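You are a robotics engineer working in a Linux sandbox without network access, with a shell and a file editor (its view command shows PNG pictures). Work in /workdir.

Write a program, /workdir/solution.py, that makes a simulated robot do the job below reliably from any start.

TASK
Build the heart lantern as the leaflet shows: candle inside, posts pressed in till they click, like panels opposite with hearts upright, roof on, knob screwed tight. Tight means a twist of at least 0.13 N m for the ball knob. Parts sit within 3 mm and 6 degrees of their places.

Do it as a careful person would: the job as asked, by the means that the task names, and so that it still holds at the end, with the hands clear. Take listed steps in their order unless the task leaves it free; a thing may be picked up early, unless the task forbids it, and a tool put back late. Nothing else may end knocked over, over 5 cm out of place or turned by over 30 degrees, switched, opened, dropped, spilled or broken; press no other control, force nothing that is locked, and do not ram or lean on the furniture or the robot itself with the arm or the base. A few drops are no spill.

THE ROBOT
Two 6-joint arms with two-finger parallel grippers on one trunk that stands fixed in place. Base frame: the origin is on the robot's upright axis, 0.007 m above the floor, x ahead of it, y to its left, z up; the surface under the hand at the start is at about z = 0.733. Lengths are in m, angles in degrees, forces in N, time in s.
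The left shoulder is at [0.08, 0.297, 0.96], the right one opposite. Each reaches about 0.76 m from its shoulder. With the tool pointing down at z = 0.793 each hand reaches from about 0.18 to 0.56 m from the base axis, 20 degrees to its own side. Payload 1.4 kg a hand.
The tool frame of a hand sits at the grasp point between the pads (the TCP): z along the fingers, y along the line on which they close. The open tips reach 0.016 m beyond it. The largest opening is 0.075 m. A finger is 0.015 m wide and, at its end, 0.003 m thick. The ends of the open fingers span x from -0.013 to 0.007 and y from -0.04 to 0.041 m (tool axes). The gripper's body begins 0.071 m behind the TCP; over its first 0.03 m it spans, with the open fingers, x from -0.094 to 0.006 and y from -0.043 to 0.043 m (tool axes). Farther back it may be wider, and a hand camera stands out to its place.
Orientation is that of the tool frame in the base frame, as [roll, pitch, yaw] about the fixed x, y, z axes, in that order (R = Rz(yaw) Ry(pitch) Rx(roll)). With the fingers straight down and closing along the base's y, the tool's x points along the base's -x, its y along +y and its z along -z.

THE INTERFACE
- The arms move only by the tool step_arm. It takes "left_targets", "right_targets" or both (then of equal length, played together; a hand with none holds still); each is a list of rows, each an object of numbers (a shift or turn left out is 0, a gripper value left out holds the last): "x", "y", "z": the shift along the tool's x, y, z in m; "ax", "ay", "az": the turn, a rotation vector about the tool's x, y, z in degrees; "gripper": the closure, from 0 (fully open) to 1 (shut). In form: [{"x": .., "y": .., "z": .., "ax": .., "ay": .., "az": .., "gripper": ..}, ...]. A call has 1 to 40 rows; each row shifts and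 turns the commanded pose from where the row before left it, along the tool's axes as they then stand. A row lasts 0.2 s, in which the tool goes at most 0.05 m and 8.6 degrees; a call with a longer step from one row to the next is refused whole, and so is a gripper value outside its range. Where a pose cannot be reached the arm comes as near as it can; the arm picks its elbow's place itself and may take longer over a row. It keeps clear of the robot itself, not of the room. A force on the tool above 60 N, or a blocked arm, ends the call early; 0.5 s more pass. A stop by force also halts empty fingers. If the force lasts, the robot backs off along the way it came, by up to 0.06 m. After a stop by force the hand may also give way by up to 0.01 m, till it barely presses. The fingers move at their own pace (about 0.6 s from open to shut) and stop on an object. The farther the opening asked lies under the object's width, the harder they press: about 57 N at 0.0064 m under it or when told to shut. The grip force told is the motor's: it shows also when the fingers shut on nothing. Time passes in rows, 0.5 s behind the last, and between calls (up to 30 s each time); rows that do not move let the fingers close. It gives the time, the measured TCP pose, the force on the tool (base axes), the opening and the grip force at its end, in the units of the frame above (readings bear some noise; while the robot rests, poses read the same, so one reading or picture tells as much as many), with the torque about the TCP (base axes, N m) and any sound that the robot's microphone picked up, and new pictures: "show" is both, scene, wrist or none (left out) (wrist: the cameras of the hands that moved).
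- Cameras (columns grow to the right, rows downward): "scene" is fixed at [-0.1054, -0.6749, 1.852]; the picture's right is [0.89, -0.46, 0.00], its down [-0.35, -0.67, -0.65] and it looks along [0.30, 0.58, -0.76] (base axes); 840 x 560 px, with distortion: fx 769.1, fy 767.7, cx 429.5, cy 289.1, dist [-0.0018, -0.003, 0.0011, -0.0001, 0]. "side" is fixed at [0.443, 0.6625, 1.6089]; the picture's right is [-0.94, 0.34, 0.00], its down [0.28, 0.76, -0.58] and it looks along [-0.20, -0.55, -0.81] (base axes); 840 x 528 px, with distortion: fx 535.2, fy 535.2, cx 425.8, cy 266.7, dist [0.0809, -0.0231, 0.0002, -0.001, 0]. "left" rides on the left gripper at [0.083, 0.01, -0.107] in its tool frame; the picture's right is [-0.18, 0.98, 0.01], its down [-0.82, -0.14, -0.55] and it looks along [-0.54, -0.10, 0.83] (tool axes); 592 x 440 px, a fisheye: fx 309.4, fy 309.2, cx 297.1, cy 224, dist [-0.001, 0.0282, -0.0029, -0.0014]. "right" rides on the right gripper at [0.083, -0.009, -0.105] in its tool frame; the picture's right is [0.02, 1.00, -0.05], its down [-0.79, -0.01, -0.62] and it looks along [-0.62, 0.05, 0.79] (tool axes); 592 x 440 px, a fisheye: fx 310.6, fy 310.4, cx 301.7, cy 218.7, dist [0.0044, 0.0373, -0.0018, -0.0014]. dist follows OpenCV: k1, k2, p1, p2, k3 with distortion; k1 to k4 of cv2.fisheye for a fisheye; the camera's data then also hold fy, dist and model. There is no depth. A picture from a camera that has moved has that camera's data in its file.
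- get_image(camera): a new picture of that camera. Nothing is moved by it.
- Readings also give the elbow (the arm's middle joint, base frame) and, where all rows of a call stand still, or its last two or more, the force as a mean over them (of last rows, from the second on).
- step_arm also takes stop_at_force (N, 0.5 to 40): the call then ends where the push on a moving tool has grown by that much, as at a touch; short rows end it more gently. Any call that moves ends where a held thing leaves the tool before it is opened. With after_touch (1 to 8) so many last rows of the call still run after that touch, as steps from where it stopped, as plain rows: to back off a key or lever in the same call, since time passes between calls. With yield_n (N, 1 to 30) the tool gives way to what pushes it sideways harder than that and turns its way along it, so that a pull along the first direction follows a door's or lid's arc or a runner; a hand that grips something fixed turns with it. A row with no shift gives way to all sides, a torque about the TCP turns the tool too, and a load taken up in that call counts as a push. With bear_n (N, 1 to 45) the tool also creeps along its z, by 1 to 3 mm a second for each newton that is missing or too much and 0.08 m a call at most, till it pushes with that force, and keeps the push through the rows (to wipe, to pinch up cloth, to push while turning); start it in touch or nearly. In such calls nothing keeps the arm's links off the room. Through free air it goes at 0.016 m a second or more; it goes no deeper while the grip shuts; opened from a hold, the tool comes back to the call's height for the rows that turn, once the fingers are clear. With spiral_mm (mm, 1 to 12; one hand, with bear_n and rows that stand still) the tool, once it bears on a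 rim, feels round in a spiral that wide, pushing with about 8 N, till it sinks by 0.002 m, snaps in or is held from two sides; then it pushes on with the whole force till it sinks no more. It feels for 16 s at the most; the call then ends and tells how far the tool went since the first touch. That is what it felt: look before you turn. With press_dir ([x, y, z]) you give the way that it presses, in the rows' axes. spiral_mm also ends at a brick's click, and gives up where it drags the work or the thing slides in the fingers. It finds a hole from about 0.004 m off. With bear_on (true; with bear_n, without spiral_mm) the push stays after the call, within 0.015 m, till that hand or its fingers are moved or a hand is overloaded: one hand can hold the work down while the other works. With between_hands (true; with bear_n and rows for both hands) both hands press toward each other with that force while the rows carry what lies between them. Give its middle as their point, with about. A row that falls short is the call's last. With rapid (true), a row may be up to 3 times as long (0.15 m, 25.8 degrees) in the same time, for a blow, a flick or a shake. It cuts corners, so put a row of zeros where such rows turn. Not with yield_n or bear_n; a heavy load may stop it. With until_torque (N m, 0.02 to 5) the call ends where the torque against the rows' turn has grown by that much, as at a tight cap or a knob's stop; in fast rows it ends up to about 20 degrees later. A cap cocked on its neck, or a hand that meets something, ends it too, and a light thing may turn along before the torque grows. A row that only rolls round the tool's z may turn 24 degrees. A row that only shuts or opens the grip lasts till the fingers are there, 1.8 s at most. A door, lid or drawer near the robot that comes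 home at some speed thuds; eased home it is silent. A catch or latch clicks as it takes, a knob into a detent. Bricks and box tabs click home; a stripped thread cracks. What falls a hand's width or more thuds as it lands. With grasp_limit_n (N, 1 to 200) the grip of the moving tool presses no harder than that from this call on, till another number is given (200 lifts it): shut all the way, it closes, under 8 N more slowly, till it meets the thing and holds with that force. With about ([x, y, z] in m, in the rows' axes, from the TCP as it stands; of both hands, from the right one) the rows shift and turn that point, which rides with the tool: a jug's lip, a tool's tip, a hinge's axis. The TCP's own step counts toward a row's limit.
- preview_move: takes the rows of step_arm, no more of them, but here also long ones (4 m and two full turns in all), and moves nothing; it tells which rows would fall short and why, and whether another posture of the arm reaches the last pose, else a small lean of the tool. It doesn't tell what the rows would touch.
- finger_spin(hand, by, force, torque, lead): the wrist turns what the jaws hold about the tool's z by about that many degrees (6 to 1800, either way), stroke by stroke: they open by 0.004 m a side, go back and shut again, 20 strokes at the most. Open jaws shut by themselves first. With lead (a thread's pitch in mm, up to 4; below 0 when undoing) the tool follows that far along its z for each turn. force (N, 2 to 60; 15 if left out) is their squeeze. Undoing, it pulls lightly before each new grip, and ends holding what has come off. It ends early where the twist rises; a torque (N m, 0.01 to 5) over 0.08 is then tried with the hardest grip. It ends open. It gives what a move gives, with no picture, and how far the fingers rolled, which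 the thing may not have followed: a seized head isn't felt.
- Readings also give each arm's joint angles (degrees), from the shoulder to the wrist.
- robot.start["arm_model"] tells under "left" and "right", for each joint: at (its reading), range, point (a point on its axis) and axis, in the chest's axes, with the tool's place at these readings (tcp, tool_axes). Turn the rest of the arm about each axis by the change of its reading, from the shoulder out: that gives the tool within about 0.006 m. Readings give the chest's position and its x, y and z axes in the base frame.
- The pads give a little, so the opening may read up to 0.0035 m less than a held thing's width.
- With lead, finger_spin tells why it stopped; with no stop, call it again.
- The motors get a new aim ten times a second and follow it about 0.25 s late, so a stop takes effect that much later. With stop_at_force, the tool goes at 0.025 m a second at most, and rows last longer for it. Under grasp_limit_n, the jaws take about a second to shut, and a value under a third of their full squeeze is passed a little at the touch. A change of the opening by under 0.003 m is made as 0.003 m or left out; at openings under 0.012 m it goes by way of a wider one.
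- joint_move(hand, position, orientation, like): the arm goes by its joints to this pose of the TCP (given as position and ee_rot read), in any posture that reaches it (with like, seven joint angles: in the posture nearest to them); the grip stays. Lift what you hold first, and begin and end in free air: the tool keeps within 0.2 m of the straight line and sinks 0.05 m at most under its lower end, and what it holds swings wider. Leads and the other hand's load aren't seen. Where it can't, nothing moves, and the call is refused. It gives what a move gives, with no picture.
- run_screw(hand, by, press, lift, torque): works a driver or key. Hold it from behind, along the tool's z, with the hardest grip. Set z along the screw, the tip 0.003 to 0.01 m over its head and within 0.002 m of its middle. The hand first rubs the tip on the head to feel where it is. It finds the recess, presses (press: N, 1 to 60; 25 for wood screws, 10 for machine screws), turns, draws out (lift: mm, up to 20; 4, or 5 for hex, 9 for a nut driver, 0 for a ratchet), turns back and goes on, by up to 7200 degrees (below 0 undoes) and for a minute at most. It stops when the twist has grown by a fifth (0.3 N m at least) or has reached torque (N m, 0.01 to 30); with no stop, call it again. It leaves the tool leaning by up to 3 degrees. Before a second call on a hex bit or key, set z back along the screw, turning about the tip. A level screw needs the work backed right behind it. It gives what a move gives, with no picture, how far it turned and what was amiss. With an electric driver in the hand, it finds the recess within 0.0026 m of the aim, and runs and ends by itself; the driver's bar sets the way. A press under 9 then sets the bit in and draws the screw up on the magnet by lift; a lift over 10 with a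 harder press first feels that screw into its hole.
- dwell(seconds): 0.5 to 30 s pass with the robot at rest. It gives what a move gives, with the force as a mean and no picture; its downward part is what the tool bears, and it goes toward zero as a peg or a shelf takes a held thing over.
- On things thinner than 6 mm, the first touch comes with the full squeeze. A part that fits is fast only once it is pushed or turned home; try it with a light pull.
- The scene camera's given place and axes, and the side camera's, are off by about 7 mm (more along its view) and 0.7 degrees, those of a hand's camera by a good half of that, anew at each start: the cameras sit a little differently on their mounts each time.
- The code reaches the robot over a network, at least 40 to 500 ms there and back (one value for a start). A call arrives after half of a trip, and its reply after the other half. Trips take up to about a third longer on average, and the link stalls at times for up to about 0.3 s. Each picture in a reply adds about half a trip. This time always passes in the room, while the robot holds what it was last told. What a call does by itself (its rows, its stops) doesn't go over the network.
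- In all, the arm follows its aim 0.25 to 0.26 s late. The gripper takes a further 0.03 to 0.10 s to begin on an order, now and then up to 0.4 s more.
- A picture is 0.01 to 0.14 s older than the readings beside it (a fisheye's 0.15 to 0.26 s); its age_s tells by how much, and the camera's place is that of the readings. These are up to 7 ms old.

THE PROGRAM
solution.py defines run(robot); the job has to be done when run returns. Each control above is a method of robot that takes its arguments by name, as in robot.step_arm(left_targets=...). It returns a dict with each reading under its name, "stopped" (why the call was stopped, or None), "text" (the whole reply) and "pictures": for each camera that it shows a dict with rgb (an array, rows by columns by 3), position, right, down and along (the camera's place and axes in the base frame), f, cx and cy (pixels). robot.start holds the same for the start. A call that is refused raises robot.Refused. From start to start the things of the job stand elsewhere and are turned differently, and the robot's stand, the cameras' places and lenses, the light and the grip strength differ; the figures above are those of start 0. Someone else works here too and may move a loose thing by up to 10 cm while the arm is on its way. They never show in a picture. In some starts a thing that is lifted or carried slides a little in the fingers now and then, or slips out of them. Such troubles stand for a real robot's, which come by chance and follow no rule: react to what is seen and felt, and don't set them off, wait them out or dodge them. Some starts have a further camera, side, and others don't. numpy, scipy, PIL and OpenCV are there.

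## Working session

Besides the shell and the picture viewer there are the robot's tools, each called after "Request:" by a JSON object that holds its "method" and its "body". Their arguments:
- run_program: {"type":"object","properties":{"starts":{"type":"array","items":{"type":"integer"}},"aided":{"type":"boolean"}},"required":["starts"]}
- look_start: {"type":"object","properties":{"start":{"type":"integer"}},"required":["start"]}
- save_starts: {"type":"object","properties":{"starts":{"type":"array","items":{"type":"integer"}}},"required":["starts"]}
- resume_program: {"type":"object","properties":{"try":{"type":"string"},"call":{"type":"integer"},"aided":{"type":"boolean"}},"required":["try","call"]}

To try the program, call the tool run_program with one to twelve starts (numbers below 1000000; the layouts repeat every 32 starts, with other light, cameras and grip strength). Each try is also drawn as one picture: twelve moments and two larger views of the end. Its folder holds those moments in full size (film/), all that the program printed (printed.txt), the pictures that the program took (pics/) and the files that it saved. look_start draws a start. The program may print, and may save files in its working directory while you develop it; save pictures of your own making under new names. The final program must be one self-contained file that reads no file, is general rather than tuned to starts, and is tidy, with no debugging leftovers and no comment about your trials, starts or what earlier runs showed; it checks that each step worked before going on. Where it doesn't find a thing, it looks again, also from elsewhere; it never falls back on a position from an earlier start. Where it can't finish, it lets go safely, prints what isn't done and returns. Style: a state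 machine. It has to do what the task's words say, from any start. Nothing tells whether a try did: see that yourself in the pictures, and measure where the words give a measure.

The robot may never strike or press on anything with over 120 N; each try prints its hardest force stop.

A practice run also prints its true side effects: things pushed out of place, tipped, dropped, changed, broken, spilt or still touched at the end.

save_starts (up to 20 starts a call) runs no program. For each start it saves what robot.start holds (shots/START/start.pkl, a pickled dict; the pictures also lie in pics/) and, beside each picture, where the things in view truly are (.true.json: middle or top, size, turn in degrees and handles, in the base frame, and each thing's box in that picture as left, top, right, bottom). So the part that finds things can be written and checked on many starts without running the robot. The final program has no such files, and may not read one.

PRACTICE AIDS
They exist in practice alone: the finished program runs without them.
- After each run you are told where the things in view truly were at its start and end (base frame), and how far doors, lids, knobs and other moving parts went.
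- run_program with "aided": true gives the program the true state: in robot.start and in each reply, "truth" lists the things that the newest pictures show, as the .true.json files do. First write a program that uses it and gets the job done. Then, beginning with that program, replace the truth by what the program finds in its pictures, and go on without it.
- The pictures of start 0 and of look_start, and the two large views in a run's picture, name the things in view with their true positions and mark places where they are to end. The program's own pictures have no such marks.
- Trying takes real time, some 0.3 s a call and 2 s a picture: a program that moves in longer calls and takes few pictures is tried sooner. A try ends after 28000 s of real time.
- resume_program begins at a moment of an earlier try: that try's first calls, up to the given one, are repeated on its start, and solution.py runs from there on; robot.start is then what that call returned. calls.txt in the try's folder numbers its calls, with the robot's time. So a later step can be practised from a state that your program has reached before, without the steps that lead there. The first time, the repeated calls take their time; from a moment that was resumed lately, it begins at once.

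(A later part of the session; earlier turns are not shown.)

View /workdir/v/a.jpg

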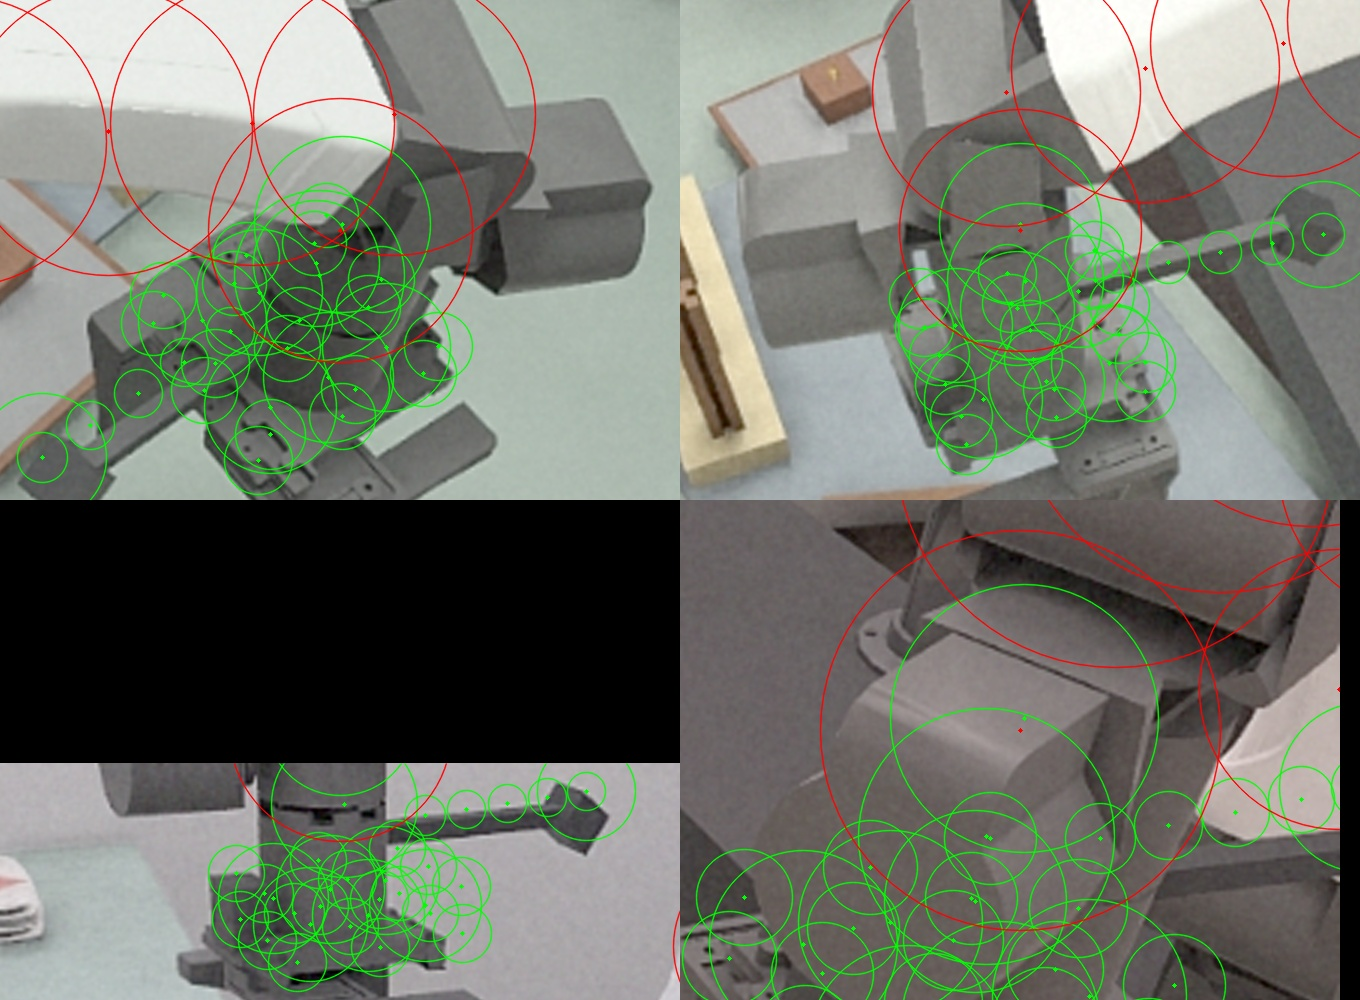

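```bash
cd /workdir && cat src/40_vision.py src/50_world.py
```

```text
# ---------------------------------------------------------------- seeing

# Colours: log(red / green) and log(blue / green) after white balance, their spreads,
# and the least log brightness against the picture's usual one.
COLOURS = {"board": (-0.095, 0.09, 0.045, 0.04, -0.8), "wood": (0.31, -0.27, 0.11, 0.17, -3),
           "pine": (0.12, -0.22, 0.06, 0.09, -0.8), "cream": (0.02, -0.125, 0.07, 0.07, -0.4),
           "pink": (0.55, 0.17, 0.14, 0.12, -3), "grey": (0.07, -0.025, 0.08, 0.05, -0.9),
           "slate": (0, 0.045, 0.04, 0.04, -0.5), "red": (1.35, 0.2, 0.33, 0.4, -3),
           "brass": (0.23, -0.56, 0.1, 0.17, -0.6)}
WIDEST_VIEW = 58 * DEG
COARSE = 4


class Lens:
    """A hand camera's fisheye."""

    def __init__(self, camera):
        self.focal = np.float32([camera["f"], camera["fy"]])
        self.centre = np.float32([camera["cx"], camera["cy"]])
        self.bend = np.float32([*camera["dist"][::-1], 1])
        self.white = np.zeros(2)
        self.size = np.array(camera["rgb"].shape[1::-1])
        columns, rows = (np.arange(0, count, COARSE) + (COARSE - 1) / 2 for count in self.size)
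        flat = (np.stack(np.meshgrid(columns, rows), -1) - self.centre) / self.focal
        angle = length(flat)
        for _ in range(8):
            angle = length(flat) / np.polyval(self.bend, angle ** 2)
        self.coarse_rays = np.dstack([unit(flat) * np.sin(angle)[..., None], np.cos(angle)])

    def pixels(self, points):
        """Where points given in the camera's axes appear."""
        radius = np.hypot(points[..., 0], points[..., 1]) + 1e-9
        angle = np.arctan2(radius, points[..., 2])
        gain = angle * np.polyval(self.bend, np.minimum(angle ** 2, 2.5)) / radius
        return points[..., :2] * gain[..., None] * self.focal + self.centre

    def shows(self, points, pixels):
        column, row = pixels[..., 0], pixels[..., 1]
        return ((column > 4) & (column < self.size[0] - 5) & (row > 4) & (row < self.size[1] - 5)
                & (points[..., 2] > np.cos(WIDEST_VIEW) * length(points)))


class Picture:
    """A hand camera's picture. The World sets where it was taken from and what blocks its view."""

    def __init__(self, arm, rgb):
        self.arm, self.lens, self.rgb = arm, arm.lens, rgb
        self.camera = arm.mount
        self.depth = np.full(self.lens.coarse_rays.shape[:2], np.inf)
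        soft = cv2.GaussianBlur(rgb.astype(np.float32), (0, 0), 1.1)
        dx, dy = cv2.Sobel(soft, -1, 1, 0) / 8, cv2.Sobel(soft, -1, 0, 1) / 8
        xx, yy, xy = (cv2.GaussianBlur(np.einsum("...i,...i", *pair), (0, 0), 0.8)
                      for pair in ((dx, dx), (dy, dy), (dx, dy)))
        noise = 4 + 4 * np.median(xx + yy)
        self.grain = (np.dstack([yy - xx, -2 * xy]) / (xx + yy + noise)[..., None] * 127).astype(np.int8)
        red, green, blue = cv2.split(np.log(soft + 4))
        self.tint = np.float16(np.dstack([red - green, blue - green, green - np.percentile(green[::4, ::4], 70)]))

    def block(self, boxes):
        """Notes how far the camera sees in each direction before it meets one of the boxes."""
        eye, rays = self.camera[:3, 3], rotate(self.camera, self.lens.coarse_rays.reshape(-1, 3))
        depth = np.full(len(rays), np.inf)
        for box in boxes:
            toward = box.frame[:3, 3] - eye
            clear = toward @ toward - box.half @ box.half
            near = np.flatnonzero(rays @ toward > (np.sqrt(clear) if clear > 0 else -np.inf))
            depth[near] = np.minimum(depth[near], box.depth(eye, rays[near]))
        self.depth = depth.reshape(self.depth.shape)

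    def sample(self, image, points):
        """The image's values at points in the camera's axes, their pixels, and how well each is in sight."""
        pixels = self.lens.pixels(points)
        seen = self.lens.shows(points, pixels)
        column, row = (((pixels[..., k] + 0.5) * seen).astype(np.intp) for k in (0, 1))
        distance = length(points)
        seen &= self.depth[row // COARSE, column // COARSE] > distance - 6 * MM
        return image[row, column].astype(np.float32), pixels, seen * np.minimum(0.3 / distance, 1) ** 2

    def colour_match(self, colour, points):
        tint, _, seen = self.sample(self.tint, points)
        tint[..., :2] -= self.lens.white
        red, blue, red_spread, blue_spread, darkest = COLOURS[colour]
        miss = (((tint[..., 0] - red) / red_spread) ** 2 + ((tint[..., 1] - blue) / blue_spread) ** 2
                + (np.minimum(tint[..., 2] - darkest, 0) / 0.15) ** 2)
        return 1 / (1 + (miss / 3) ** 2), seen

    def edge_match(self, points, directions):
        grain, pixels, seen = self.sample(self.grain, points)
        u, v = np.moveaxis(unit(self.lens.pixels(points + directions * MM) - pixels), -1, 0)
        return (grain[..., 0] * (u * u - v * v) + grain[..., 1] * 2 * u * v) / 127, seen

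    def nearest_edges(self, pixels, normals, reach):
        """How far along each normal the likeliest edge lies, in pixels, and its contrast."""
        steps = np.arange(-reach - 2, reach + 2.01, 0.5)
        across = pixels[:, None] + normals[:, None] * steps[:, None]
        along = (normals[:, ::-1] * (1, -1))[:, None]
        profile = np.mean([cv2.remap(self.rgb, (across + along * k).astype(np.float32), None, cv2.INTER_CUBIC,
                                     borderMode=cv2.BORDER_REPLICATE) for k in (-1.5, -0.5, 0.5, 1.5)], 0)
        kernel = np.array([[-0.4, -1, -0.9, 0, 0.9, 1, 0.4]]) / 4.1
        contrast, slope = (length(cv2.filter2D(values, -1, kernel, borderType=cv2.BORDER_REPLICATE))
                           for values in (profile, (profile / 100) ** 2.2))
        before, here, after = slope[:, 2:-4], slope[:, 3:-3], slope[:, 4:-2]
        steps, contrast = steps[3:-3], contrast[:, 3:-3] * ((here >= before) & (here > after))
        best = np.arange(len(pixels)), (np.sqrt(contrast) * np.exp(-(steps / reach) ** 2)).argmax(1)
        between = (before[best] - after[best]) / (before[best] - 2 * here[best] + after[best] - 1e-9) / 4
        return steps[best[1]] + np.clip(between, -1, 1), contrast[best]


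def outline(edges, scale, frames):
    """Edge points and directions of a shape posed in a camera's axes, and which of them face it."""
    edges, frames = edges.astype(np.float32), frames.astype(np.float32)
    size = np.float32(scale * MM)
    points, directions = carry(frames, edges[:, :3] * size), rotate(frames, edges[:, 3:6])
    eye = -np.einsum("...ij,...i", frames[..., :3, :3], frames[..., :3, 3])
    heights = [eye @ normals.T - (edges[:, :3] * normals).sum(1) * size for normals in (edges[:, 6:9], edges[:, 9:12])]
    facing = np.maximum(*heights) > 0.15 * length(points)
    curved = edges[:, 12] > 0
    if curved.any():
        radius, middle, axis = edges[curved, 12] * size, points[..., curved, :], directions[..., curved, :]
        sideways = np.cross(axis, middle)
        distance = np.where(edges[curved, 13] > 0, length(sideways), length(middle))
        facing[..., curved] = length(sideways) > 1.5 * radius
        widening = np.maximum(1 - (radius / (distance + 1e-9)) ** 2, 0.1) ** -0.5
        points[..., curved, :] += unit(sideways) * (radius * widening)[..., None]
    return points, directions, facing


def likeness(shape, scale, frames, pictures, thin=1):
    """For each pose, from 0 to 1: how well the pictures show the shape's edges and colours there."""
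    sums = np.zeros((2, 2, len(frames)))
    for picture in pictures:
        local = (inverse(picture.camera) @ frames).astype(np.float32)
        points, directions, facing = outline(shape.edges[::thin], scale, local)
        match, seen = picture.edge_match(points, directions)
        sums[0] += (match * seen * facing).sum(1) * thin, (seen * facing).sum(1) * thin
        for colour, patches in shape.patches.items():
            points = carry(local, np.float32(patches[:, :3] * scale * MM))
            match, seen = picture.colour_match(colour, points)
            seen *= (rotate(local, np.float32(patches[:, 3:])) * unit(points)).sum(-1) < -0.15
            sums[1] += (match * seen).sum(1), seen.sum(1)
    doubt = np.sqrt(len(pictures)) / 2
    edges, colours = sums[0, 0] / (sums[0, 1] + 4 * doubt), sums[1, 0] / (sums[1, 1] + doubt)
    return (edges + 0.25) * (colours + 0.25) / 1.25 ** 2


def search(shape, scale, seeds, steps, pictures, rounds=7):
    """The likeliest pose near the seeds and its likeness; steps is the spread of the first round."""
    frames, thin = seeds, 1 + 2 * (len(shape.edges) > 100)
    for count in range(rounds):
        best = frames[np.argsort(-likeness(shape, scale, frames, pictures, thin))[:max(24 >> count, 4)]]
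        jitter = RANDOM.standard_normal((240, 6)) @ steps.T * 0.7 ** count
        frames = np.r_[best, nudged(np.resize(best, (240, 4, 4)), jitter)]
    scores = likeness(shape, scale, frames, pictures)
    return frames[scores.argmax()], scores.max()


def evidence_at(feature, points, pictures):
    """For each point, the share of the pictures that show a colour there, or one level "edge"."""
    total = count = 0
    for picture in pictures:
        inward = inverse(picture.camera)
        local = np.float32(carry(inward, points))[:, None]
        if feature == "edge":
            match, seen = picture.edge_match(local, np.float32(rotate(inward, compass(20)[:10])))
        else:
            match, seen = picture.colour_match(feature, local)
        total, count = total + match * seen, count + seen
    return (total / (count + 0.2 * np.sqrt(len(pictures)))).max(1)


def detect(shape, scale, spots, pictures, tilt=0.0):
    """The likeliest pose of a shape that stands on one of the spots, and its likeness."""
    shares = 1
    for count, (feature, point) in enumerate(shape.core, 1):
        shares = shares * (0.3 + evidence_at(feature, spots + point * scale * MM, pictures))
        keep = np.argsort(-shares)[:200 if count == len(shape.core) else 6000]
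        spots, shares = spots[keep], shares[keep]
    seeds = (pose(spots)[:, None] @ turned(Z, np.arange(0, shape.period or 1, 10))).reshape(-1, 4, 4)
    return search(shape, scale, seeds, spread((3, 3, 2), (tilt, tilt, 4)), pictures)
# ---------------------------------------------------------------- what is known

KIT = (BASE, CANDLE, *[POST] * 4, *PANELS * 2, ROOF, KNOB, POST_RACK, PANEL_RACK)
TABLE = grid(np.arange(0.13, 0.76, 0.005), np.arange(-0.66, 0.66, 0.005), (0,))
PLATFORM = Box(pose(), (-0.1, -0.41, 0.79), (0.164, 0.41, 0.868))
TRUNK = Box(pose(), (-0.11, -0.06, 0.8), (0.02, 0.06, 1.7))
ROUGH_LEVEL = 0.748
RECOGNISED = 0.35  # the least likeness of a part that is found
DOUBTFUL, SURE = 0.45, 0.85  # shares of a part's edges that lie on edges in the pictures


class Part:
    """A thing of the kit. Its pose counts from its holder (an arm's tool or the lantern's base), if any."""

    def __init__(self, shape, columns):
        self.shape, self.columns = shape, columns
        self.pose = None
        self.holder = None
        self.seat = None
        self.fast = shape not in (POST, KNOB)  # a post has yet to click, the knob to be tightened


class Moment:
    """Pictures, and how both arms stood when they were taken."""

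    def __init__(self, arms, pictures):
        self.pictures = pictures
        self.angles = {arm: arm.angles for arm in arms}
        self.gaps = {arm: arm.gap for arm in arms}
        self.play = {arm: np.zeros(6) for arm in arms}


class World:
    """One joint estimate of the kit's scale, the arms' errors and the parts' poses."""

    def __init__(self, arms):
        self.arms = arms
        count = len(ERROR_MEAN)
        self.columns = {arm: slice(1 + k * count, 1 + (k + 1) * count) for k, arm in enumerate(arms)}
        first = 1 + 2 * count
        self.parts = [Part(shape, slice(first + 6 * k, first + 6 * k + 6)) for k, shape in enumerate(KIT)]
        self.base = self.parts[0]
        self.scale = 1.0
        self.errors = {arm: ERROR_MEAN.copy() for arm in arms}
        self.first_doubt = np.diag(np.r_[0.06, ERROR_SIZE, ERROR_SIZE, np.full(6 * len(KIT), 0.01)] ** 2)
        self.doubt = self.first_doubt.copy()
        self.level = ROUGH_LEVEL
        self.board = None

    def known(self):
        return [part for part in self.parts if part.pose is not None]

    def kind(self, *shapes):
        return [part for part in self.parts if part.shape in shapes]

    def rack(self, part):
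        """The rack for this kind of part, if there is one and it has been found."""
        shape = {POST: POST_RACK, PINK_PANEL: PANEL_RACK, GREY_PANEL: PANEL_RACK}.get(part.shape)
        return next((rack for rack in self.known() if rack.shape is shape), None)

    def locate(self, place):
        return place.frame if place.seat is None else self.base.pose @ place.frame

    def hand(self, arm, moment=None):
        angles, play = (moment.angles[arm], moment.play[arm]) if moment else (arm.angles, arm.play)
        return arm.true_pose(angles, self.errors[arm], play)

    def place(self, part, moment=None):
        if part.holder in self.arms:
            return self.hand(part.holder, moment) @ part.pose
        return part.holder.pose @ part.pose if part.holder else part.pose

    def reading_for(self, arm, tool, rounds=3):
        """What the arm has to read for its tool to be truly there."""
        reading = tool
        for _ in range(rounds):
            angles = arm.solve(reading)[0]
            reading = tool @ inverse(arm.true_pose(angles, self.errors[arm], arm.play)) @ arm.forward(angles)
        return reading

    def load(self, arm):
        """The part that the arm holds, or None."""
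        return next((part for part in self.parts if part.holder is arm), None)

    def command_for(self, arm, reading, force=0.0):
        """The command under which the soft arm carries its load at this reading and presses down with the force."""
        angles, part = arm.solve(reading)[0], self.load(arm)
        heights = arm.true_pose(angles[..., None, :] + np.eye(7, 6) * 0.01, self.errors[arm])[..., 2, 3]
        sag = (heights[..., 6:] - heights[..., :6]) / (0.01 * DEG) / STIFFNESS
        force = np.asarray(force)[..., None] - (part.shape.weight * self.scale ** 3 if part else 0)
        return reading @ inverse(arm.forward(angles)) @ arm.forward(angles + force * sag)

    def put(self, part, frame, steps, holder=None):
        """Takes a part to be at this pose, whatever was known of it."""
        part.pose, part.holder = frame, holder
        self.doubt[part.columns] = self.doubt[:, part.columns] = 0
        self.loosen(part, steps)

    def loosen(self, part, steps):
        self.doubt[part.columns, part.columns] += steps @ steps.T + 1e-10 * np.eye(6)

    def part_boxes(self, part, frame):
        size = self.scale * MM
        return [Box(frame, *np.multiply(solid, size), part.shape.pad * size) for solid in part.shape.solids]

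    def blockers(self, moment, but=None):
        boxes = [PLATFORM]
        for arm in self.arms:
            boxes += arm.boxes(moment.angles[arm], self.hand(arm, moment), moment.gaps[arm])
        for part in self.known():
            if but is None or but not in (part, part.holder):
                boxes += self.part_boxes(part, self.place(part, moment))
        return boxes

    def views(self, moments, but=None):
        """The moments' pictures, each with its camera's pose and the depth to all known things but one."""
        for moment in moments:
            boxes = self.blockers(moment, but)
            for picture in moment.pictures:
                picture.camera = self.hand(picture.arm, moment) @ picture.arm.mount
                picture.block(boxes)
        return [picture for moment in moments for picture in moment.pictures]

    def fit(self, moments, reaches=(6, 4, 3, 2, 2), hints=None):
        """Updates the estimate so that the parts' edges fall on those in the pictures.

        Each round looks for edges within its reach, in pixels. With hints (for each picture,
        a pose in its camera's axes) the base is drawn toward those instead.
        Returns for each part the share of its visible edges that agree with the pictures.
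        """
        size = len(self.doubt)
        prior = block_diag(np.linalg.inv(self.doubt), np.diag(np.tile(JOINT_PLAY ** -2.0, 2 * len(moments))))
        plays = {key: slice(size + 6 * k, size + 6 * k + 6)
                 for k, key in enumerate(itertools.product(moments, self.arms))}
        moved = np.r_[np.zeros(size), np.concatenate([moment.play[arm] for moment, arm in plays])]
        for reach in reaches:
            curvature, pull = prior.copy(), -prior @ moved
            hits = {part: [] for part in self.parts}
            for moment in moments:
                holders = {arm: self.hand_rates(arm, moment, plays[moment, arm], len(moved)) for arm in self.arms}
                holders[None] = pose(), 0
                holders[self.base] = self.base.pose, lever(self.base.pose[:3, 3]) @ np.eye(len(moved))[self.base.columns]
                for part, rates, misses, weights, chain, agree in self.evidence(moment, holders, reach, hints):
                    curvature += chain.T @ (rates.T * weights @ rates) @ chain
                    pull += chain.T @ (rates.T @ (weights * misses))
                    hits[part].extend(agree)
            step = np.linalg.solve(curvature, pull)
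            moved += step
            self.scale += step[0]
            for arm in self.arms:
                self.errors[arm] = self.errors[arm] + step[self.columns[arm]]
            for part in self.known():
                part.pose = nudged(part.pose, step[part.columns])
            for (moment, arm), columns in plays.items():
                moment.play[arm] = moved[columns].copy()
        self.doubt = np.linalg.inv(curvature)[:size, :size]
        self.doubt = (self.doubt + self.doubt.T) / 2
        hits[self.base] += [hit for part in self.parts if part.holder is self.base for hit in hits[part]]
        return {part: sum(agree) / (len(agree) + 2) for part, agree in hits.items()}

    def hand_rates(self, arm, moment, play_columns, width):
        """The hand's pose, and its step about the base frame's origin for each unknown."""
        trials = self.errors[arm] + np.r_[np.zeros((1, len(ERROR_MEAN))), np.eye(len(ERROR_MEAN)) * 1e-5]
        tools = arm.true_pose(moment.angles[arm], trials, moment.play[arm])
        rates = np.zeros((6, width))
        rates[:, self.columns[arm]] = lever(tools[0, :3, 3]) @ offset(tools[0], tools[1:]).T / 1e-5
        rates[:, play_columns] = rates[:, self.columns[arm]][:, :6]
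        return tools[0], rates

    def evidence(self, moment, holders, reach, hints):
        """For each part in each picture: its edges' misses, and how they hang on the unknowns."""
        boxes = self.blockers(moment)
        for picture in moment.pictures:
            tool, camera_rates = holders[picture.arm]
            camera, lens, parts = tool @ picture.arm.mount, picture.lens, self.known()
            parents = [holders[part.holder] for part in parts]
            outlines = [outline(part.shape.edges, self.scale, inverse(camera) @ parent @ part.pose)
                        for part, (parent, _) in zip(parts, parents)]
            points = np.concatenate([points for points, _, _ in outlines])
            free = free_depth(boxes, camera[:3, 3], rotate(camera, unit(points))) > length(points) - 2 * MM
            free = np.split(free & lens.shows(points, lens.pixels(points)),
                            np.cumsum([len(part.shape.edges) for part in parts]))
            for part, (parent, parent_rates), (points, directions, facing), seen in zip(parts, parents, outlines, free):
                seen = seen & facing
                if seen.sum() < 6:
                    continue
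                points, frame = points[seen].astype(float), parent @ part.pose
                pixels = lens.pixels(points)
                normals = unit(lens.pixels(points + directions[seen] * 1e-4) - pixels)[:, ::-1] * (-1, 1)
                slopes = np.stack([((lens.pixels(points + axis * 1e-5) - pixels) * normals).sum(1) / 1e-5
                                   for axis in camera[:3, :3]], 1)
                if hints:
                    hinted = lens.pixels(outline(part.shape.edges, 1, hints[picture])[0][seen])
                    misses, contrast = ((hinted - pixels) * normals).sum(1), 4
                else:
                    misses, contrast = picture.nearest_edges(pixels, normals, reach)
                weights = (np.minimum(contrast / 10, 1) ** 2 / (1 + (4 * misses / reach) ** 2)
                           / (0.4 ** 2 + (0.4 * MM * length(slopes)) ** 2))
                arms = rotate(frame, part.shape.edges[seen, :3] * MM)
                growth = (carry(camera, points) - frame[:3, 3]) / self.scale
                rates = np.c_[slopes, np.cross(frame[:3, 3] + arms * self.scale, slopes), (growth * slopes).sum(1)]
                chain = np.r_[parent_rates - camera_rates, np.eye(1, camera_rates.shape[1])]
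                chain[:6, part.columns] = lever(frame[:3, 3]) @ np.kron(np.eye(2), parent[:3, :3])
                yield part, rates, misses, weights, chain, (np.abs(misses) < 0.6 + 0.2 * MM * length(slopes)) & (contrast > 2.5)

    def saved(self, moment):
        return self.scale, dict(self.errors), self.doubt.copy(), dict(moment.play), [part.pose for part in self.parts]

    def restore(self, saved, moment):
        self.scale, self.errors, self.doubt, moment.play, poses = map(copy.copy, saved)
        for part, frame in zip(self.parts, poses):
            part.pose = frame

    def update(self, moment, watched):
        """Takes in new pictures; watched gives, for the parts that matter now, how they may have moved.

        Returns those of them that are not there.
        """
        for arm in self.arms:
            self.doubt[self.columns[arm], self.columns[arm]] += np.diag((0.01 * ERROR_SIZE) ** 2)
        for part in self.known():
            self.loosen(part, watched.get(part, spread((0.2, 0.2, 0.05), (0.01, 0.01, 0.1))))
        before = self.saved(moment)
        agreement = self.fit([moment])
        missing = []
        for part, steps in watched.items():
            part.score = agreement[part], 0
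            if agreement[part] > SURE:
                continue
            frame, fitted = self.place(part, moment), self.saved(moment)
            parent = frame @ inverse(part.pose)
            other, score = search(part.shape, self.scale, frame[None], 4 * np.kron(np.eye(2), parent[:3, :3]) @ steps,
                                  self.views([moment], but=part))
            self.restore(before, moment)
            part.pose = inverse(parent) @ other
            self.loosen(part, 2 * steps)
            jumped = self.saved(moment)
            second = self.fit([moment], (4, 3, 2, 2))
            part.score = agreement[part], second[part], score
            if second[part] > agreement[part] + 0.05:
                before, agreement = jumped, second
            else:
                self.restore(fitted, moment)
            if agreement[part] < DOUBTFUL or (part is not self.base and score < RECOGNISED - 0.1):
                missing.append(part)
        if missing:
            self.restore(before, moment)
        for arm in self.arms:
            arm.play = moment.play[arm]
        if self.base.holder is None:
            self.level = self.base.pose[2, 3]
        return missing

    def calibrate(self, moments):
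        """Finds the base in each picture by itself, and from that the arms' errors."""
        found = {}
        for moment in moments:
            picture, = self.views([moment])
            frame = detect(BASE, 1, TABLE + Z * self.level, [picture], tilt=1.5)[0]
            steps = spread(1.5, 1.5)
            steps[:3, 2] = (frame[:3, 3] - picture.camera[:3, 3]) * 0.04
            frame, score = search(BASE, 1, frame[None], steps, [picture])
            if score > RECOGNISED:
                found[moment] = frame
        if len(found) < 4:
            raise Setback("the base is not in sight")
        frames = np.array(list(found.values()))
        middle = frames[length(frames[:, None, :2, 3] - frames[:, :2, 3]).sum(1).argmin()]
        hints = {}
        for moment, frame in found.items():
            if length(frame[:2, 3] - middle[:2, 3]) < 0.08:
                frame = frame @ turned(Z, 90 * np.round((heading(middle) - heading(frame)) / 90))
                hints[moment.pictures[0]] = inverse(moment.pictures[0].camera) @ frame
        moments = [moment for moment in found if moment.pictures[0] in hints]
        self.put(self.base, pose((*middle[:2, 3], self.level)) @ turned(Z, heading(middle)),
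                 spread((40, 40, 10), (0, 0, 10)))
        doubt = self.doubt.copy()
        self.fit(moments, (400, 100, 30, 10, 10), hints)
        self.doubt = doubt.copy()
        self.fit(moments, (8, 5, 3, 2))
        self.doubt = doubt
        self.level = self.base.pose[2, 3]

    def find(self, part, moments, spots=TABLE):
        """Looks for a part that stands loose on one of the spots; tells whether it is there."""
        part.pose = part.holder = None
        spots = spots + Z * (self.level + 8 * MM * (part.shape in (POST, *PANELS)))
        for other in self.known():
            if {part.shape, other.shape}.isdisjoint((POST_RACK, PANEL_RACK)):
                box = self.part_boxes(other, self.place(other))[0]
                spots = spots[box.distance(spots + Z * 10 * MM) > 8 * MM]
        frame, score = detect(part.shape, self.scale, spots, self.views(moments))
        part.score = score
        if score > RECOGNISED:
            tilt = {ROOF: 3, POST: 1, PINK_PANEL: 1, GREY_PANEL: 1, CANDLE: 1}.get(part.shape, 0.1)
            self.put(part, frame, spread(4, (tilt, tilt, 4)))
        return part.pose is not None

    def find_board(self, moments):
        """The board that the kit lies on, as a flat box."""
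        blue = evidence_at("board", TABLE + Z * self.level, self.views(moments)) > 0.5
        mask = np.uint8(blue).reshape(len(np.unique(TABLE[:, 0])), -1)
        spots = TABLE[cv2.morphologyEx(mask, cv2.MORPH_OPEN, np.ones((4, 4))).ravel() > 0]
        if len(spots):
            middle, size, angle = cv2.minAreaRect(np.float32(spots[:, :2]))
            half = np.r_[size, 0] / 2
            self.board = Box(pose((*middle, self.level)) @ turned(Z, angle), -half, half)


def calibrate_camera(arm, pictures):
    """Takes the camera's place on the hand, and its white balance, from the wide open fingers."""
    picture = Picture(arm, np.mean([picture.rgb for picture in pictures], 0).astype(np.uint8))
    steps = spread(3, 0.2, arm.mount[:3, 3])
    frame = search(FINGERS, 1, pose(grid(*[np.arange(-9, 10, 1.5) * MM] * 3)), steps / 4, [picture])[0]

    def pixels(numbers, ahead=0.0):
        points = (FINGERS.edges[:, :3] + FINGERS.edges[:, 3:6] * ahead) * MM
        return arm.lens.pixels(carry(inverse(arm.mount) @ nudged(pose(), steps @ numbers), points))

    numbers = np.linalg.solve(steps, offset(pose(), frame))
    for reach in (4, 3, 2, 2):
        here = pixels(numbers)
        normals = unit(pixels(numbers, 0.1) - here)[:, ::-1] * (-1, 1)
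        misses, contrast = picture.nearest_edges(here, normals, reach)
        weights = 3 * np.minimum(contrast / 10, 1) ** 2 / (1 + (4 * misses / reach) ** 2)
        rates = np.array([((pixels(numbers + step) - here) * normals).sum(1) / 0.01 for step in np.eye(6) * 0.01])
        numbers += np.linalg.solve(rates * weights @ rates.T + np.eye(6), rates @ (weights * misses) - numbers)
    arm.mount = inverse(nudged(pose(), steps @ numbers)) @ arm.mount
    backs = grid((8,), (-48, -45, -42, 42, 45, 48), np.arange(-54, -34, 3)) * MM
    arm.lens.white = np.median(picture.sample(picture.tint, carry(inverse(arm.mount), backs))[0], 0)[:2]
```

```bash
cd /workdir && cat src/60_motion.py
```

```text
# ---------------------------------------------------------------- moving

TRAVEL_ROOM = 0.02
AMPLE_ROOM = 0.03
ARM_TO_ARM = 0.04
# Joint swings (degrees) that shake an arm out of its friction.
SHAKE = np.array([0.6, 1.0, 1.0, 0.9, 0.7, 1.0])
LIGHT_TOUCH = 2.5  # N


class Mover:
    """Drives the arms around what the World knows of."""

    def __init__(self, robot, world):
        self.robot, self.world = robot, world
        self.text = ""

    def call(self, name, **arguments):
        try:
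            reply = getattr(self.robot, name)(**arguments)
        except self.robot.Refused as refusal:
            raise Setback(f"{name} was refused: {refusal}") from refusal
        for arm in self.world.arms:
            arm.read(reply)
        self.text += reply["text"]
        return reply

    def follow(self, arm, commands, gap=None, **options):
        """Leads the arm through these commanded poses; tells whether they were all within its reach."""
        rows, reached, here = [], [], arm.command
        for command in commands:
            start, step = here, offset(here, command)
            count = int(max(length(step[:3]) / 0.035, length(step[3:]) / (7.5 * DEG))) + 1
            for k in range(1, count + 1):
                local = offset(pose(), inverse(here) @ nudged(start, step * k / count))
                shift, turn = local[:3].round(4), (local[3:] / DEG).round(1)
                rows.append(dict(zip(("x", "y", "z", "ax", "ay", "az"), np.r_[shift, turn].tolist())))
                here = here @ pose(shift, turn * DEG)
                reached.append(here)
        if gap is not None:
            rows[0]["gripper"] = float(np.clip(1 - gap / FULL_GAP, 0, 1))
        for first in range(0, len(rows), 40):
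            reply = self.call("step_arm", **{arm.name + "_targets": rows[first:first + 40]}, **options)
            if reply["stopped"] or "out of reach" in reply["text"]:
                self.slacken(arm)
                if reply["stopped"]:
                    raise Setback(f"the {arm.name} arm was stopped: {reply['stopped']}")
                say('REACH', [l for l in reply['text'].split('\n') if 'out of reach' in l])
                return False
            arm.command = reached[first:first + 40][-1]
        return True

    def slacken(self, arm):
        """Makes the arm's reading its command, after a move that ended at an unknown one."""
        arm.command = arm.reading
        self.call("joint_move", hand=arm.name, position=arm.command[:3, 3].tolist(),
                  orientation=Rotation.from_matrix(arm.command[:3, :3]).as_euler("xyz", degrees=True).tolist(),
                  like=np.insert(arm.angles, 2, 0).tolist())

    def grip(self, arm, gap, **options):
        self.follow(arm, [arm.command] * 3, gap, **options)

    def snapshot(self, *arms):
        self.call("dwell", seconds=0.5)
        pictures = [Picture(arm, self.robot.get_image(camera=arm.name)["pictures"][arm.name]["rgb"]) for arm in arms]
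        return Moment(self.world.arms, pictures)

    def obstacles(self, but=()):
        """Everything in the way but the arms, what they hold, and the given parts."""
        world = self.world
        boxes = [PLATFORM, TRUNK, Box(pose(), (0.1, -1, 0.5), (1.2, 1, world.level))]
        if any(part.pose is None for part in world.parts[:-2]):
            boxes.append(Box(pose(), (0.17, -0.7, 0.5), (0.9, 0.7, world.level + 0.155)))
        for part in world.known():
            if part.holder not in world.arms and part not in but:
                boxes += world.part_boxes(part, world.place(part))
        return boxes

    def other(self, arm):
        return self.world.arms[arm is self.world.arms[0]]

    def arm_boxes(self, arm, angles):
        """An arm in this posture, with what it holds, as an obstacle to the other one."""
        tool = arm.true_pose(angles, self.world.errors[arm])
        boxes = arm.boxes(angles, tool, arm.gap, ARM_TO_ARM)
        for part in self.world.known():
            if part.holder is arm:
                boxes += self.world.part_boxes(part, tool @ part.pose)
        return boxes

    def load_balls(self, part, frame):
        edges = part.shape.edges[::2]
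        size = self.world.scale * MM
        return np.c_[carry(frame, edges[:, :3] * size), edges[:, 12] * size]

    def room(self, arm, angles, balls, boxes, tools=None):
        """For each posture, how far the arm and the balls on its hand keep from the boxes."""
        if tools is None:
            tools = arm.true_pose(angles, self.world.errors[arm])
        links = arm.link_centres(angles)[:, 3:]
        centres = np.concatenate([carry(tools, balls[:, :3]), links], 1)
        radii = np.tile(np.r_[balls[:, 3], np.full(links.shape[1], LINK_RADIUS)], len(angles))
        points = centres.reshape(-1, 3)
        low, high = np.array(points.T - radii - AMPLE_ROOM, order="C"), np.array(points.T + radii + AMPLE_ROOM, order="C")
        room = np.full(len(points), AMPLE_ROOM)
        for box in boxes:
            middle, reach = box.frame[:3, 3:], np.abs(box.frame[:3, :3]) @ box.half[:, None] + box.pad
            near = np.flatnonzero(((high > middle - reach) & (low < middle + reach)).all(0))
            if len(near):
                room[near] = np.minimum(room[near], box.distance(points[near]) - radii[near])
        return room.reshape(centres.shape[:2]).min(1, initial=AMPLE_ROOM)

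    def route(self, arm, goal):
        """Postures that lead from the present one to the goal through free air."""
        other = self.other(arm)
        boxes = self.obstacles() + self.arm_boxes(other, other.angles)
        balls = np.concatenate([arm.hand_balls(arm.gap)] + [self.load_balls(part, part.pose)
                                                            for part in self.world.known() if part.holder is arm])
        ends = np.array([arm.solve(arm.command)[0], goal])
        end_room = self.room(arm, ends, balls, boxes)

        def free(postures):
            needed = (end_room + (length(postures[:, None] - ends) * 0.8 - 2) * MM).min(1)
            return self.room(arm, postures, balls, boxes) > np.minimum(needed, TRAVEL_ROOM)

        def between(first, second):
            return np.linspace(first, second, int(length(second - first) / 2.5) + 2)

        if free(between(*ends)).all():
            return ends
        nodes = np.linspace(*ends, 900) + RANDOM.standard_normal((900, 6)) * RANDOM.uniform(4, 35, (900, 1))
        above = arm.solve(raised(arm.forward(ends)[:, None], np.arange(0.02, 0.17, 0.02)).reshape(-1, 4, 4))[0]
        nodes = np.clip(np.r_[above, RANDOM.permutation(nodes)], arm.limits[:, 0] + 3, arm.limits[:, 1] - 3)
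        nodes = nodes[(np.abs(arm.solve(arm.forward(nodes))[0] - nodes).max(1) < 1) & (nodes[:, 2] > 18)
                      & (lean(arm.forward(nodes)) > 110)]
        nodes = np.r_[ends, nodes[free(nodes)][:120]]
        costs = length(nodes[:, None] - nodes) + 5
        checked = set()
        for _ in range(300):
            following = dijkstra(costs, indices=1, return_predecessors=True)[1]
            if following[0] < 0:
                break
            path = [0]
            while path[-1] != 1:
                path.append(following[path[-1]])
            for a, b in set(itertools.pairwise(path)) - checked:
                if not free(between(nodes[a], nodes[b])).all():
                    costs[a, b] = costs[b, a] = 0
                    break
                checked.add((a, b))
            else:
                return nodes[path]
        say("NOWAY", arm.name)
        raise NoWay(f"the {arm.name} arm finds no free way")

    def travel(self, arm, tool):
        """Takes the tool to a true pose, around all that is known."""
        arm.play = np.zeros(6)
        command = self.world.command_for(arm, self.world.reading_for(arm, tool))
        goal = np.clip(arm.solve(command)[0], arm.limits[:, 0] + 1, arm.limits[:, 1] - 1)
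        commands = []
        for first, second in itertools.pairwise(self.route(arm, goal)):
            postures = np.linspace(first, second, int(length(second - first) / 5) + 2)[1:]
            commands += [*arm.forward(postures), arm.forward(second)]
        if not self.follow(arm, commands):
            raise Setback(f"the {arm.name} arm fell short on its way")

    def rest(self, arm):
        """Takes the arm up and out to its own side."""
        self.travel(arm, pose((0.26, 0.42 * arm.side, 1.02)) @ pointing(30 * arm.side, 15))

    def lift(self, arm, height):
        """Moves the tool straight up from where it is."""
        readings = raised(arm.reading, np.linspace(0, height, int(height / 0.005) + 2))
        self.follow(arm, self.world.command_for(arm, readings))

    def bearable(self, arm, reading, force, boxes=()):
        """Whether the command for pressing down with this force stays clear of joint limits and the robot itself."""
        commands = self.world.command_for(arm, reading, force)
        angles, margins = arm.solve(commands)
        return (margins > 0) & (self.room(arm, angles, arm.hand_balls(0.02), [PLATFORM, TRUNK, *boxes], commands) > 5 * MM)

    def shake_along(self, arm, commands, sizes, tip=None, **options):
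        """Follows the commands with all joints swinging to and fro, so that none stays stuck in its friction.

        The swings are matched so that the tip (tool axes) hardly moves.
        """
        angles = arm.solve(commands)[0]
        swings = grid(*[(1, -1)] * 6) * SHAKE
        tips = (arm.forward(angles[0] + np.r_[swings, np.zeros((1, 6))]) @ pose(0 * Z if tip is None else tip))[:, :3, 3]
        swing = swings[length(tips[:-1] - tips[-1]).argmin()] * RANDOM.choice((1, -1))
        beats = np.multiply.outer(sizes * (-1) ** np.arange(len(commands)), swing)
        shaken = commands @ inverse(arm.forward(angles)) @ arm.forward(angles + beats)
        return self.follow(arm, [*shaken, commands[-1]], **options)

    def approach(self, arm, tool, tolerance, tip=None):
        """Goes straight to a true pose nearby, and shakes the arm till its tip has settled there."""
        wanted, at_tip = self.world.reading_for(arm, tool), pose(0 * Z if tip is None else tip)
        command = self.world.command_for(arm, wanted)
        way = offset(arm.command, command)
        shares = np.linspace(0, 1, int(length(way[:3]) / 0.008) + 2)[1:, None]
        if not self.follow(arm, nudged(arm.command, shares * way)):
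            raise Setback(f"the {arm.name} arm fell short of its aim")
        for attempt in range(5):
            miss = offset(arm.reading @ at_tip, wanted @ at_tip)
            if length(miss * (1, 1, 0.5, 0.04, 0.04, 0.04)) < tolerance * (1 + 0.2 * attempt):
                return
            self.shake_along(arm, np.array([command] * 14), np.linspace(1.6, 0.3, 14), tip)
        say('   approach', mmdeg(offset(arm.reading @ at_tip, wanted @ at_tip)).round(1))

    def slide(self, part, frame, force=0.0):
        """Slides a held part straight up or down to a pose, and bears on it there with the force."""
        arm, tool = part.holder, frame @ inverse(part.pose)
        height = (self.world.hand(arm) - tool)[2, 3]
        way = self.world.reading_for(arm, raised(tool, np.linspace(height, 0, int(abs(height) / 0.005) + 6)))
        commands = self.world.command_for(arm, way)
        if force:
            commands = np.r_[commands, self.world.command_for(arm, way[-1], np.linspace(0, force, 7)[1:])]
        self.shake_along(arm, commands, 0.8, part.pose[:3, 3])

    def vantages(self, arm, points, postures):
        """Tool poses, the best first, from which the arm's camera sees the points, clear of the other arm's postures.

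        They look across the view that the other arm's camera has in the last of them.
        """
        other, count = self.other(arm), 4000
        tools = (pointing(RANDOM.uniform(-150, 150, count), RANDOM.uniform(5, 70, count))
                 @ turned(Z, RANDOM.uniform(-70, 70, count)))
        sights = unit(RANDOM.uniform((-0.45, -0.5, 1), (0.45, -0.15, 1), (count, 3))) * RANDOM.uniform(0.2, 0.5, (count, 1))
        middle = points.mean(0)
        tools = pose(middle - carry(tools @ arm.mount, sights[:, None])[:, 0]) @ tools
        angles, margins = arm.solve(tools)
        rays = unit(middle - (tools @ arm.mount)[:, :3, 3])
        other_ray = unit((middle - (other.forward(postures[-1]) @ other.mount)[:3, 3]) * (1, 1, 0))
        merits = (-length(sights) / 0.12 - 1.5 * (rays @ other_ray) ** 2 - 6 * (rays[:, 2] + 0.55) ** 2
                  - length(angles - arm.angles) / 300)
        last = self.arm_boxes(other, postures[-1])
        boxes = self.obstacles() + [box for posture in (other.angles, *postures) for box in self.arm_boxes(other, posture)]
        order = np.argsort(-merits)
        order = order[margins[order] > 7]
        order = order[self.room(arm, angles[order], arm.hand_balls(arm.gap), boxes, tools[order]) >= AMPLE_ROOM][:40]
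        blockers = self.obstacles() + last
        for k in order:
            camera = tools[k] @ arm.mount
            local, sight = carry(inverse(camera), points), points - camera[:3, 3]
            depth = free_depth(blockers + arm.boxes(angles[k], tools[k], arm.gap), camera[:3, 3], unit(sight))
            merits[k] += 4 * np.mean(arm.lens.shows(local, arm.lens.pixels(local)) & (depth > length(sight) - 0.012))
        return tools[order[np.argsort(-merits[order])]]

    def watch(self, arm, points, tools):
        """Brings the other arm's camera, if it can, to where it sees the points while this arm works in these poses."""
        watcher = self.other(arm)
        for tool in self.vantages(watcher, points, arm.solve(tools)[0])[:12:2]:
            with contextlib.suppress(NoWay):
                return self.travel(watcher, tool)
        return None
```

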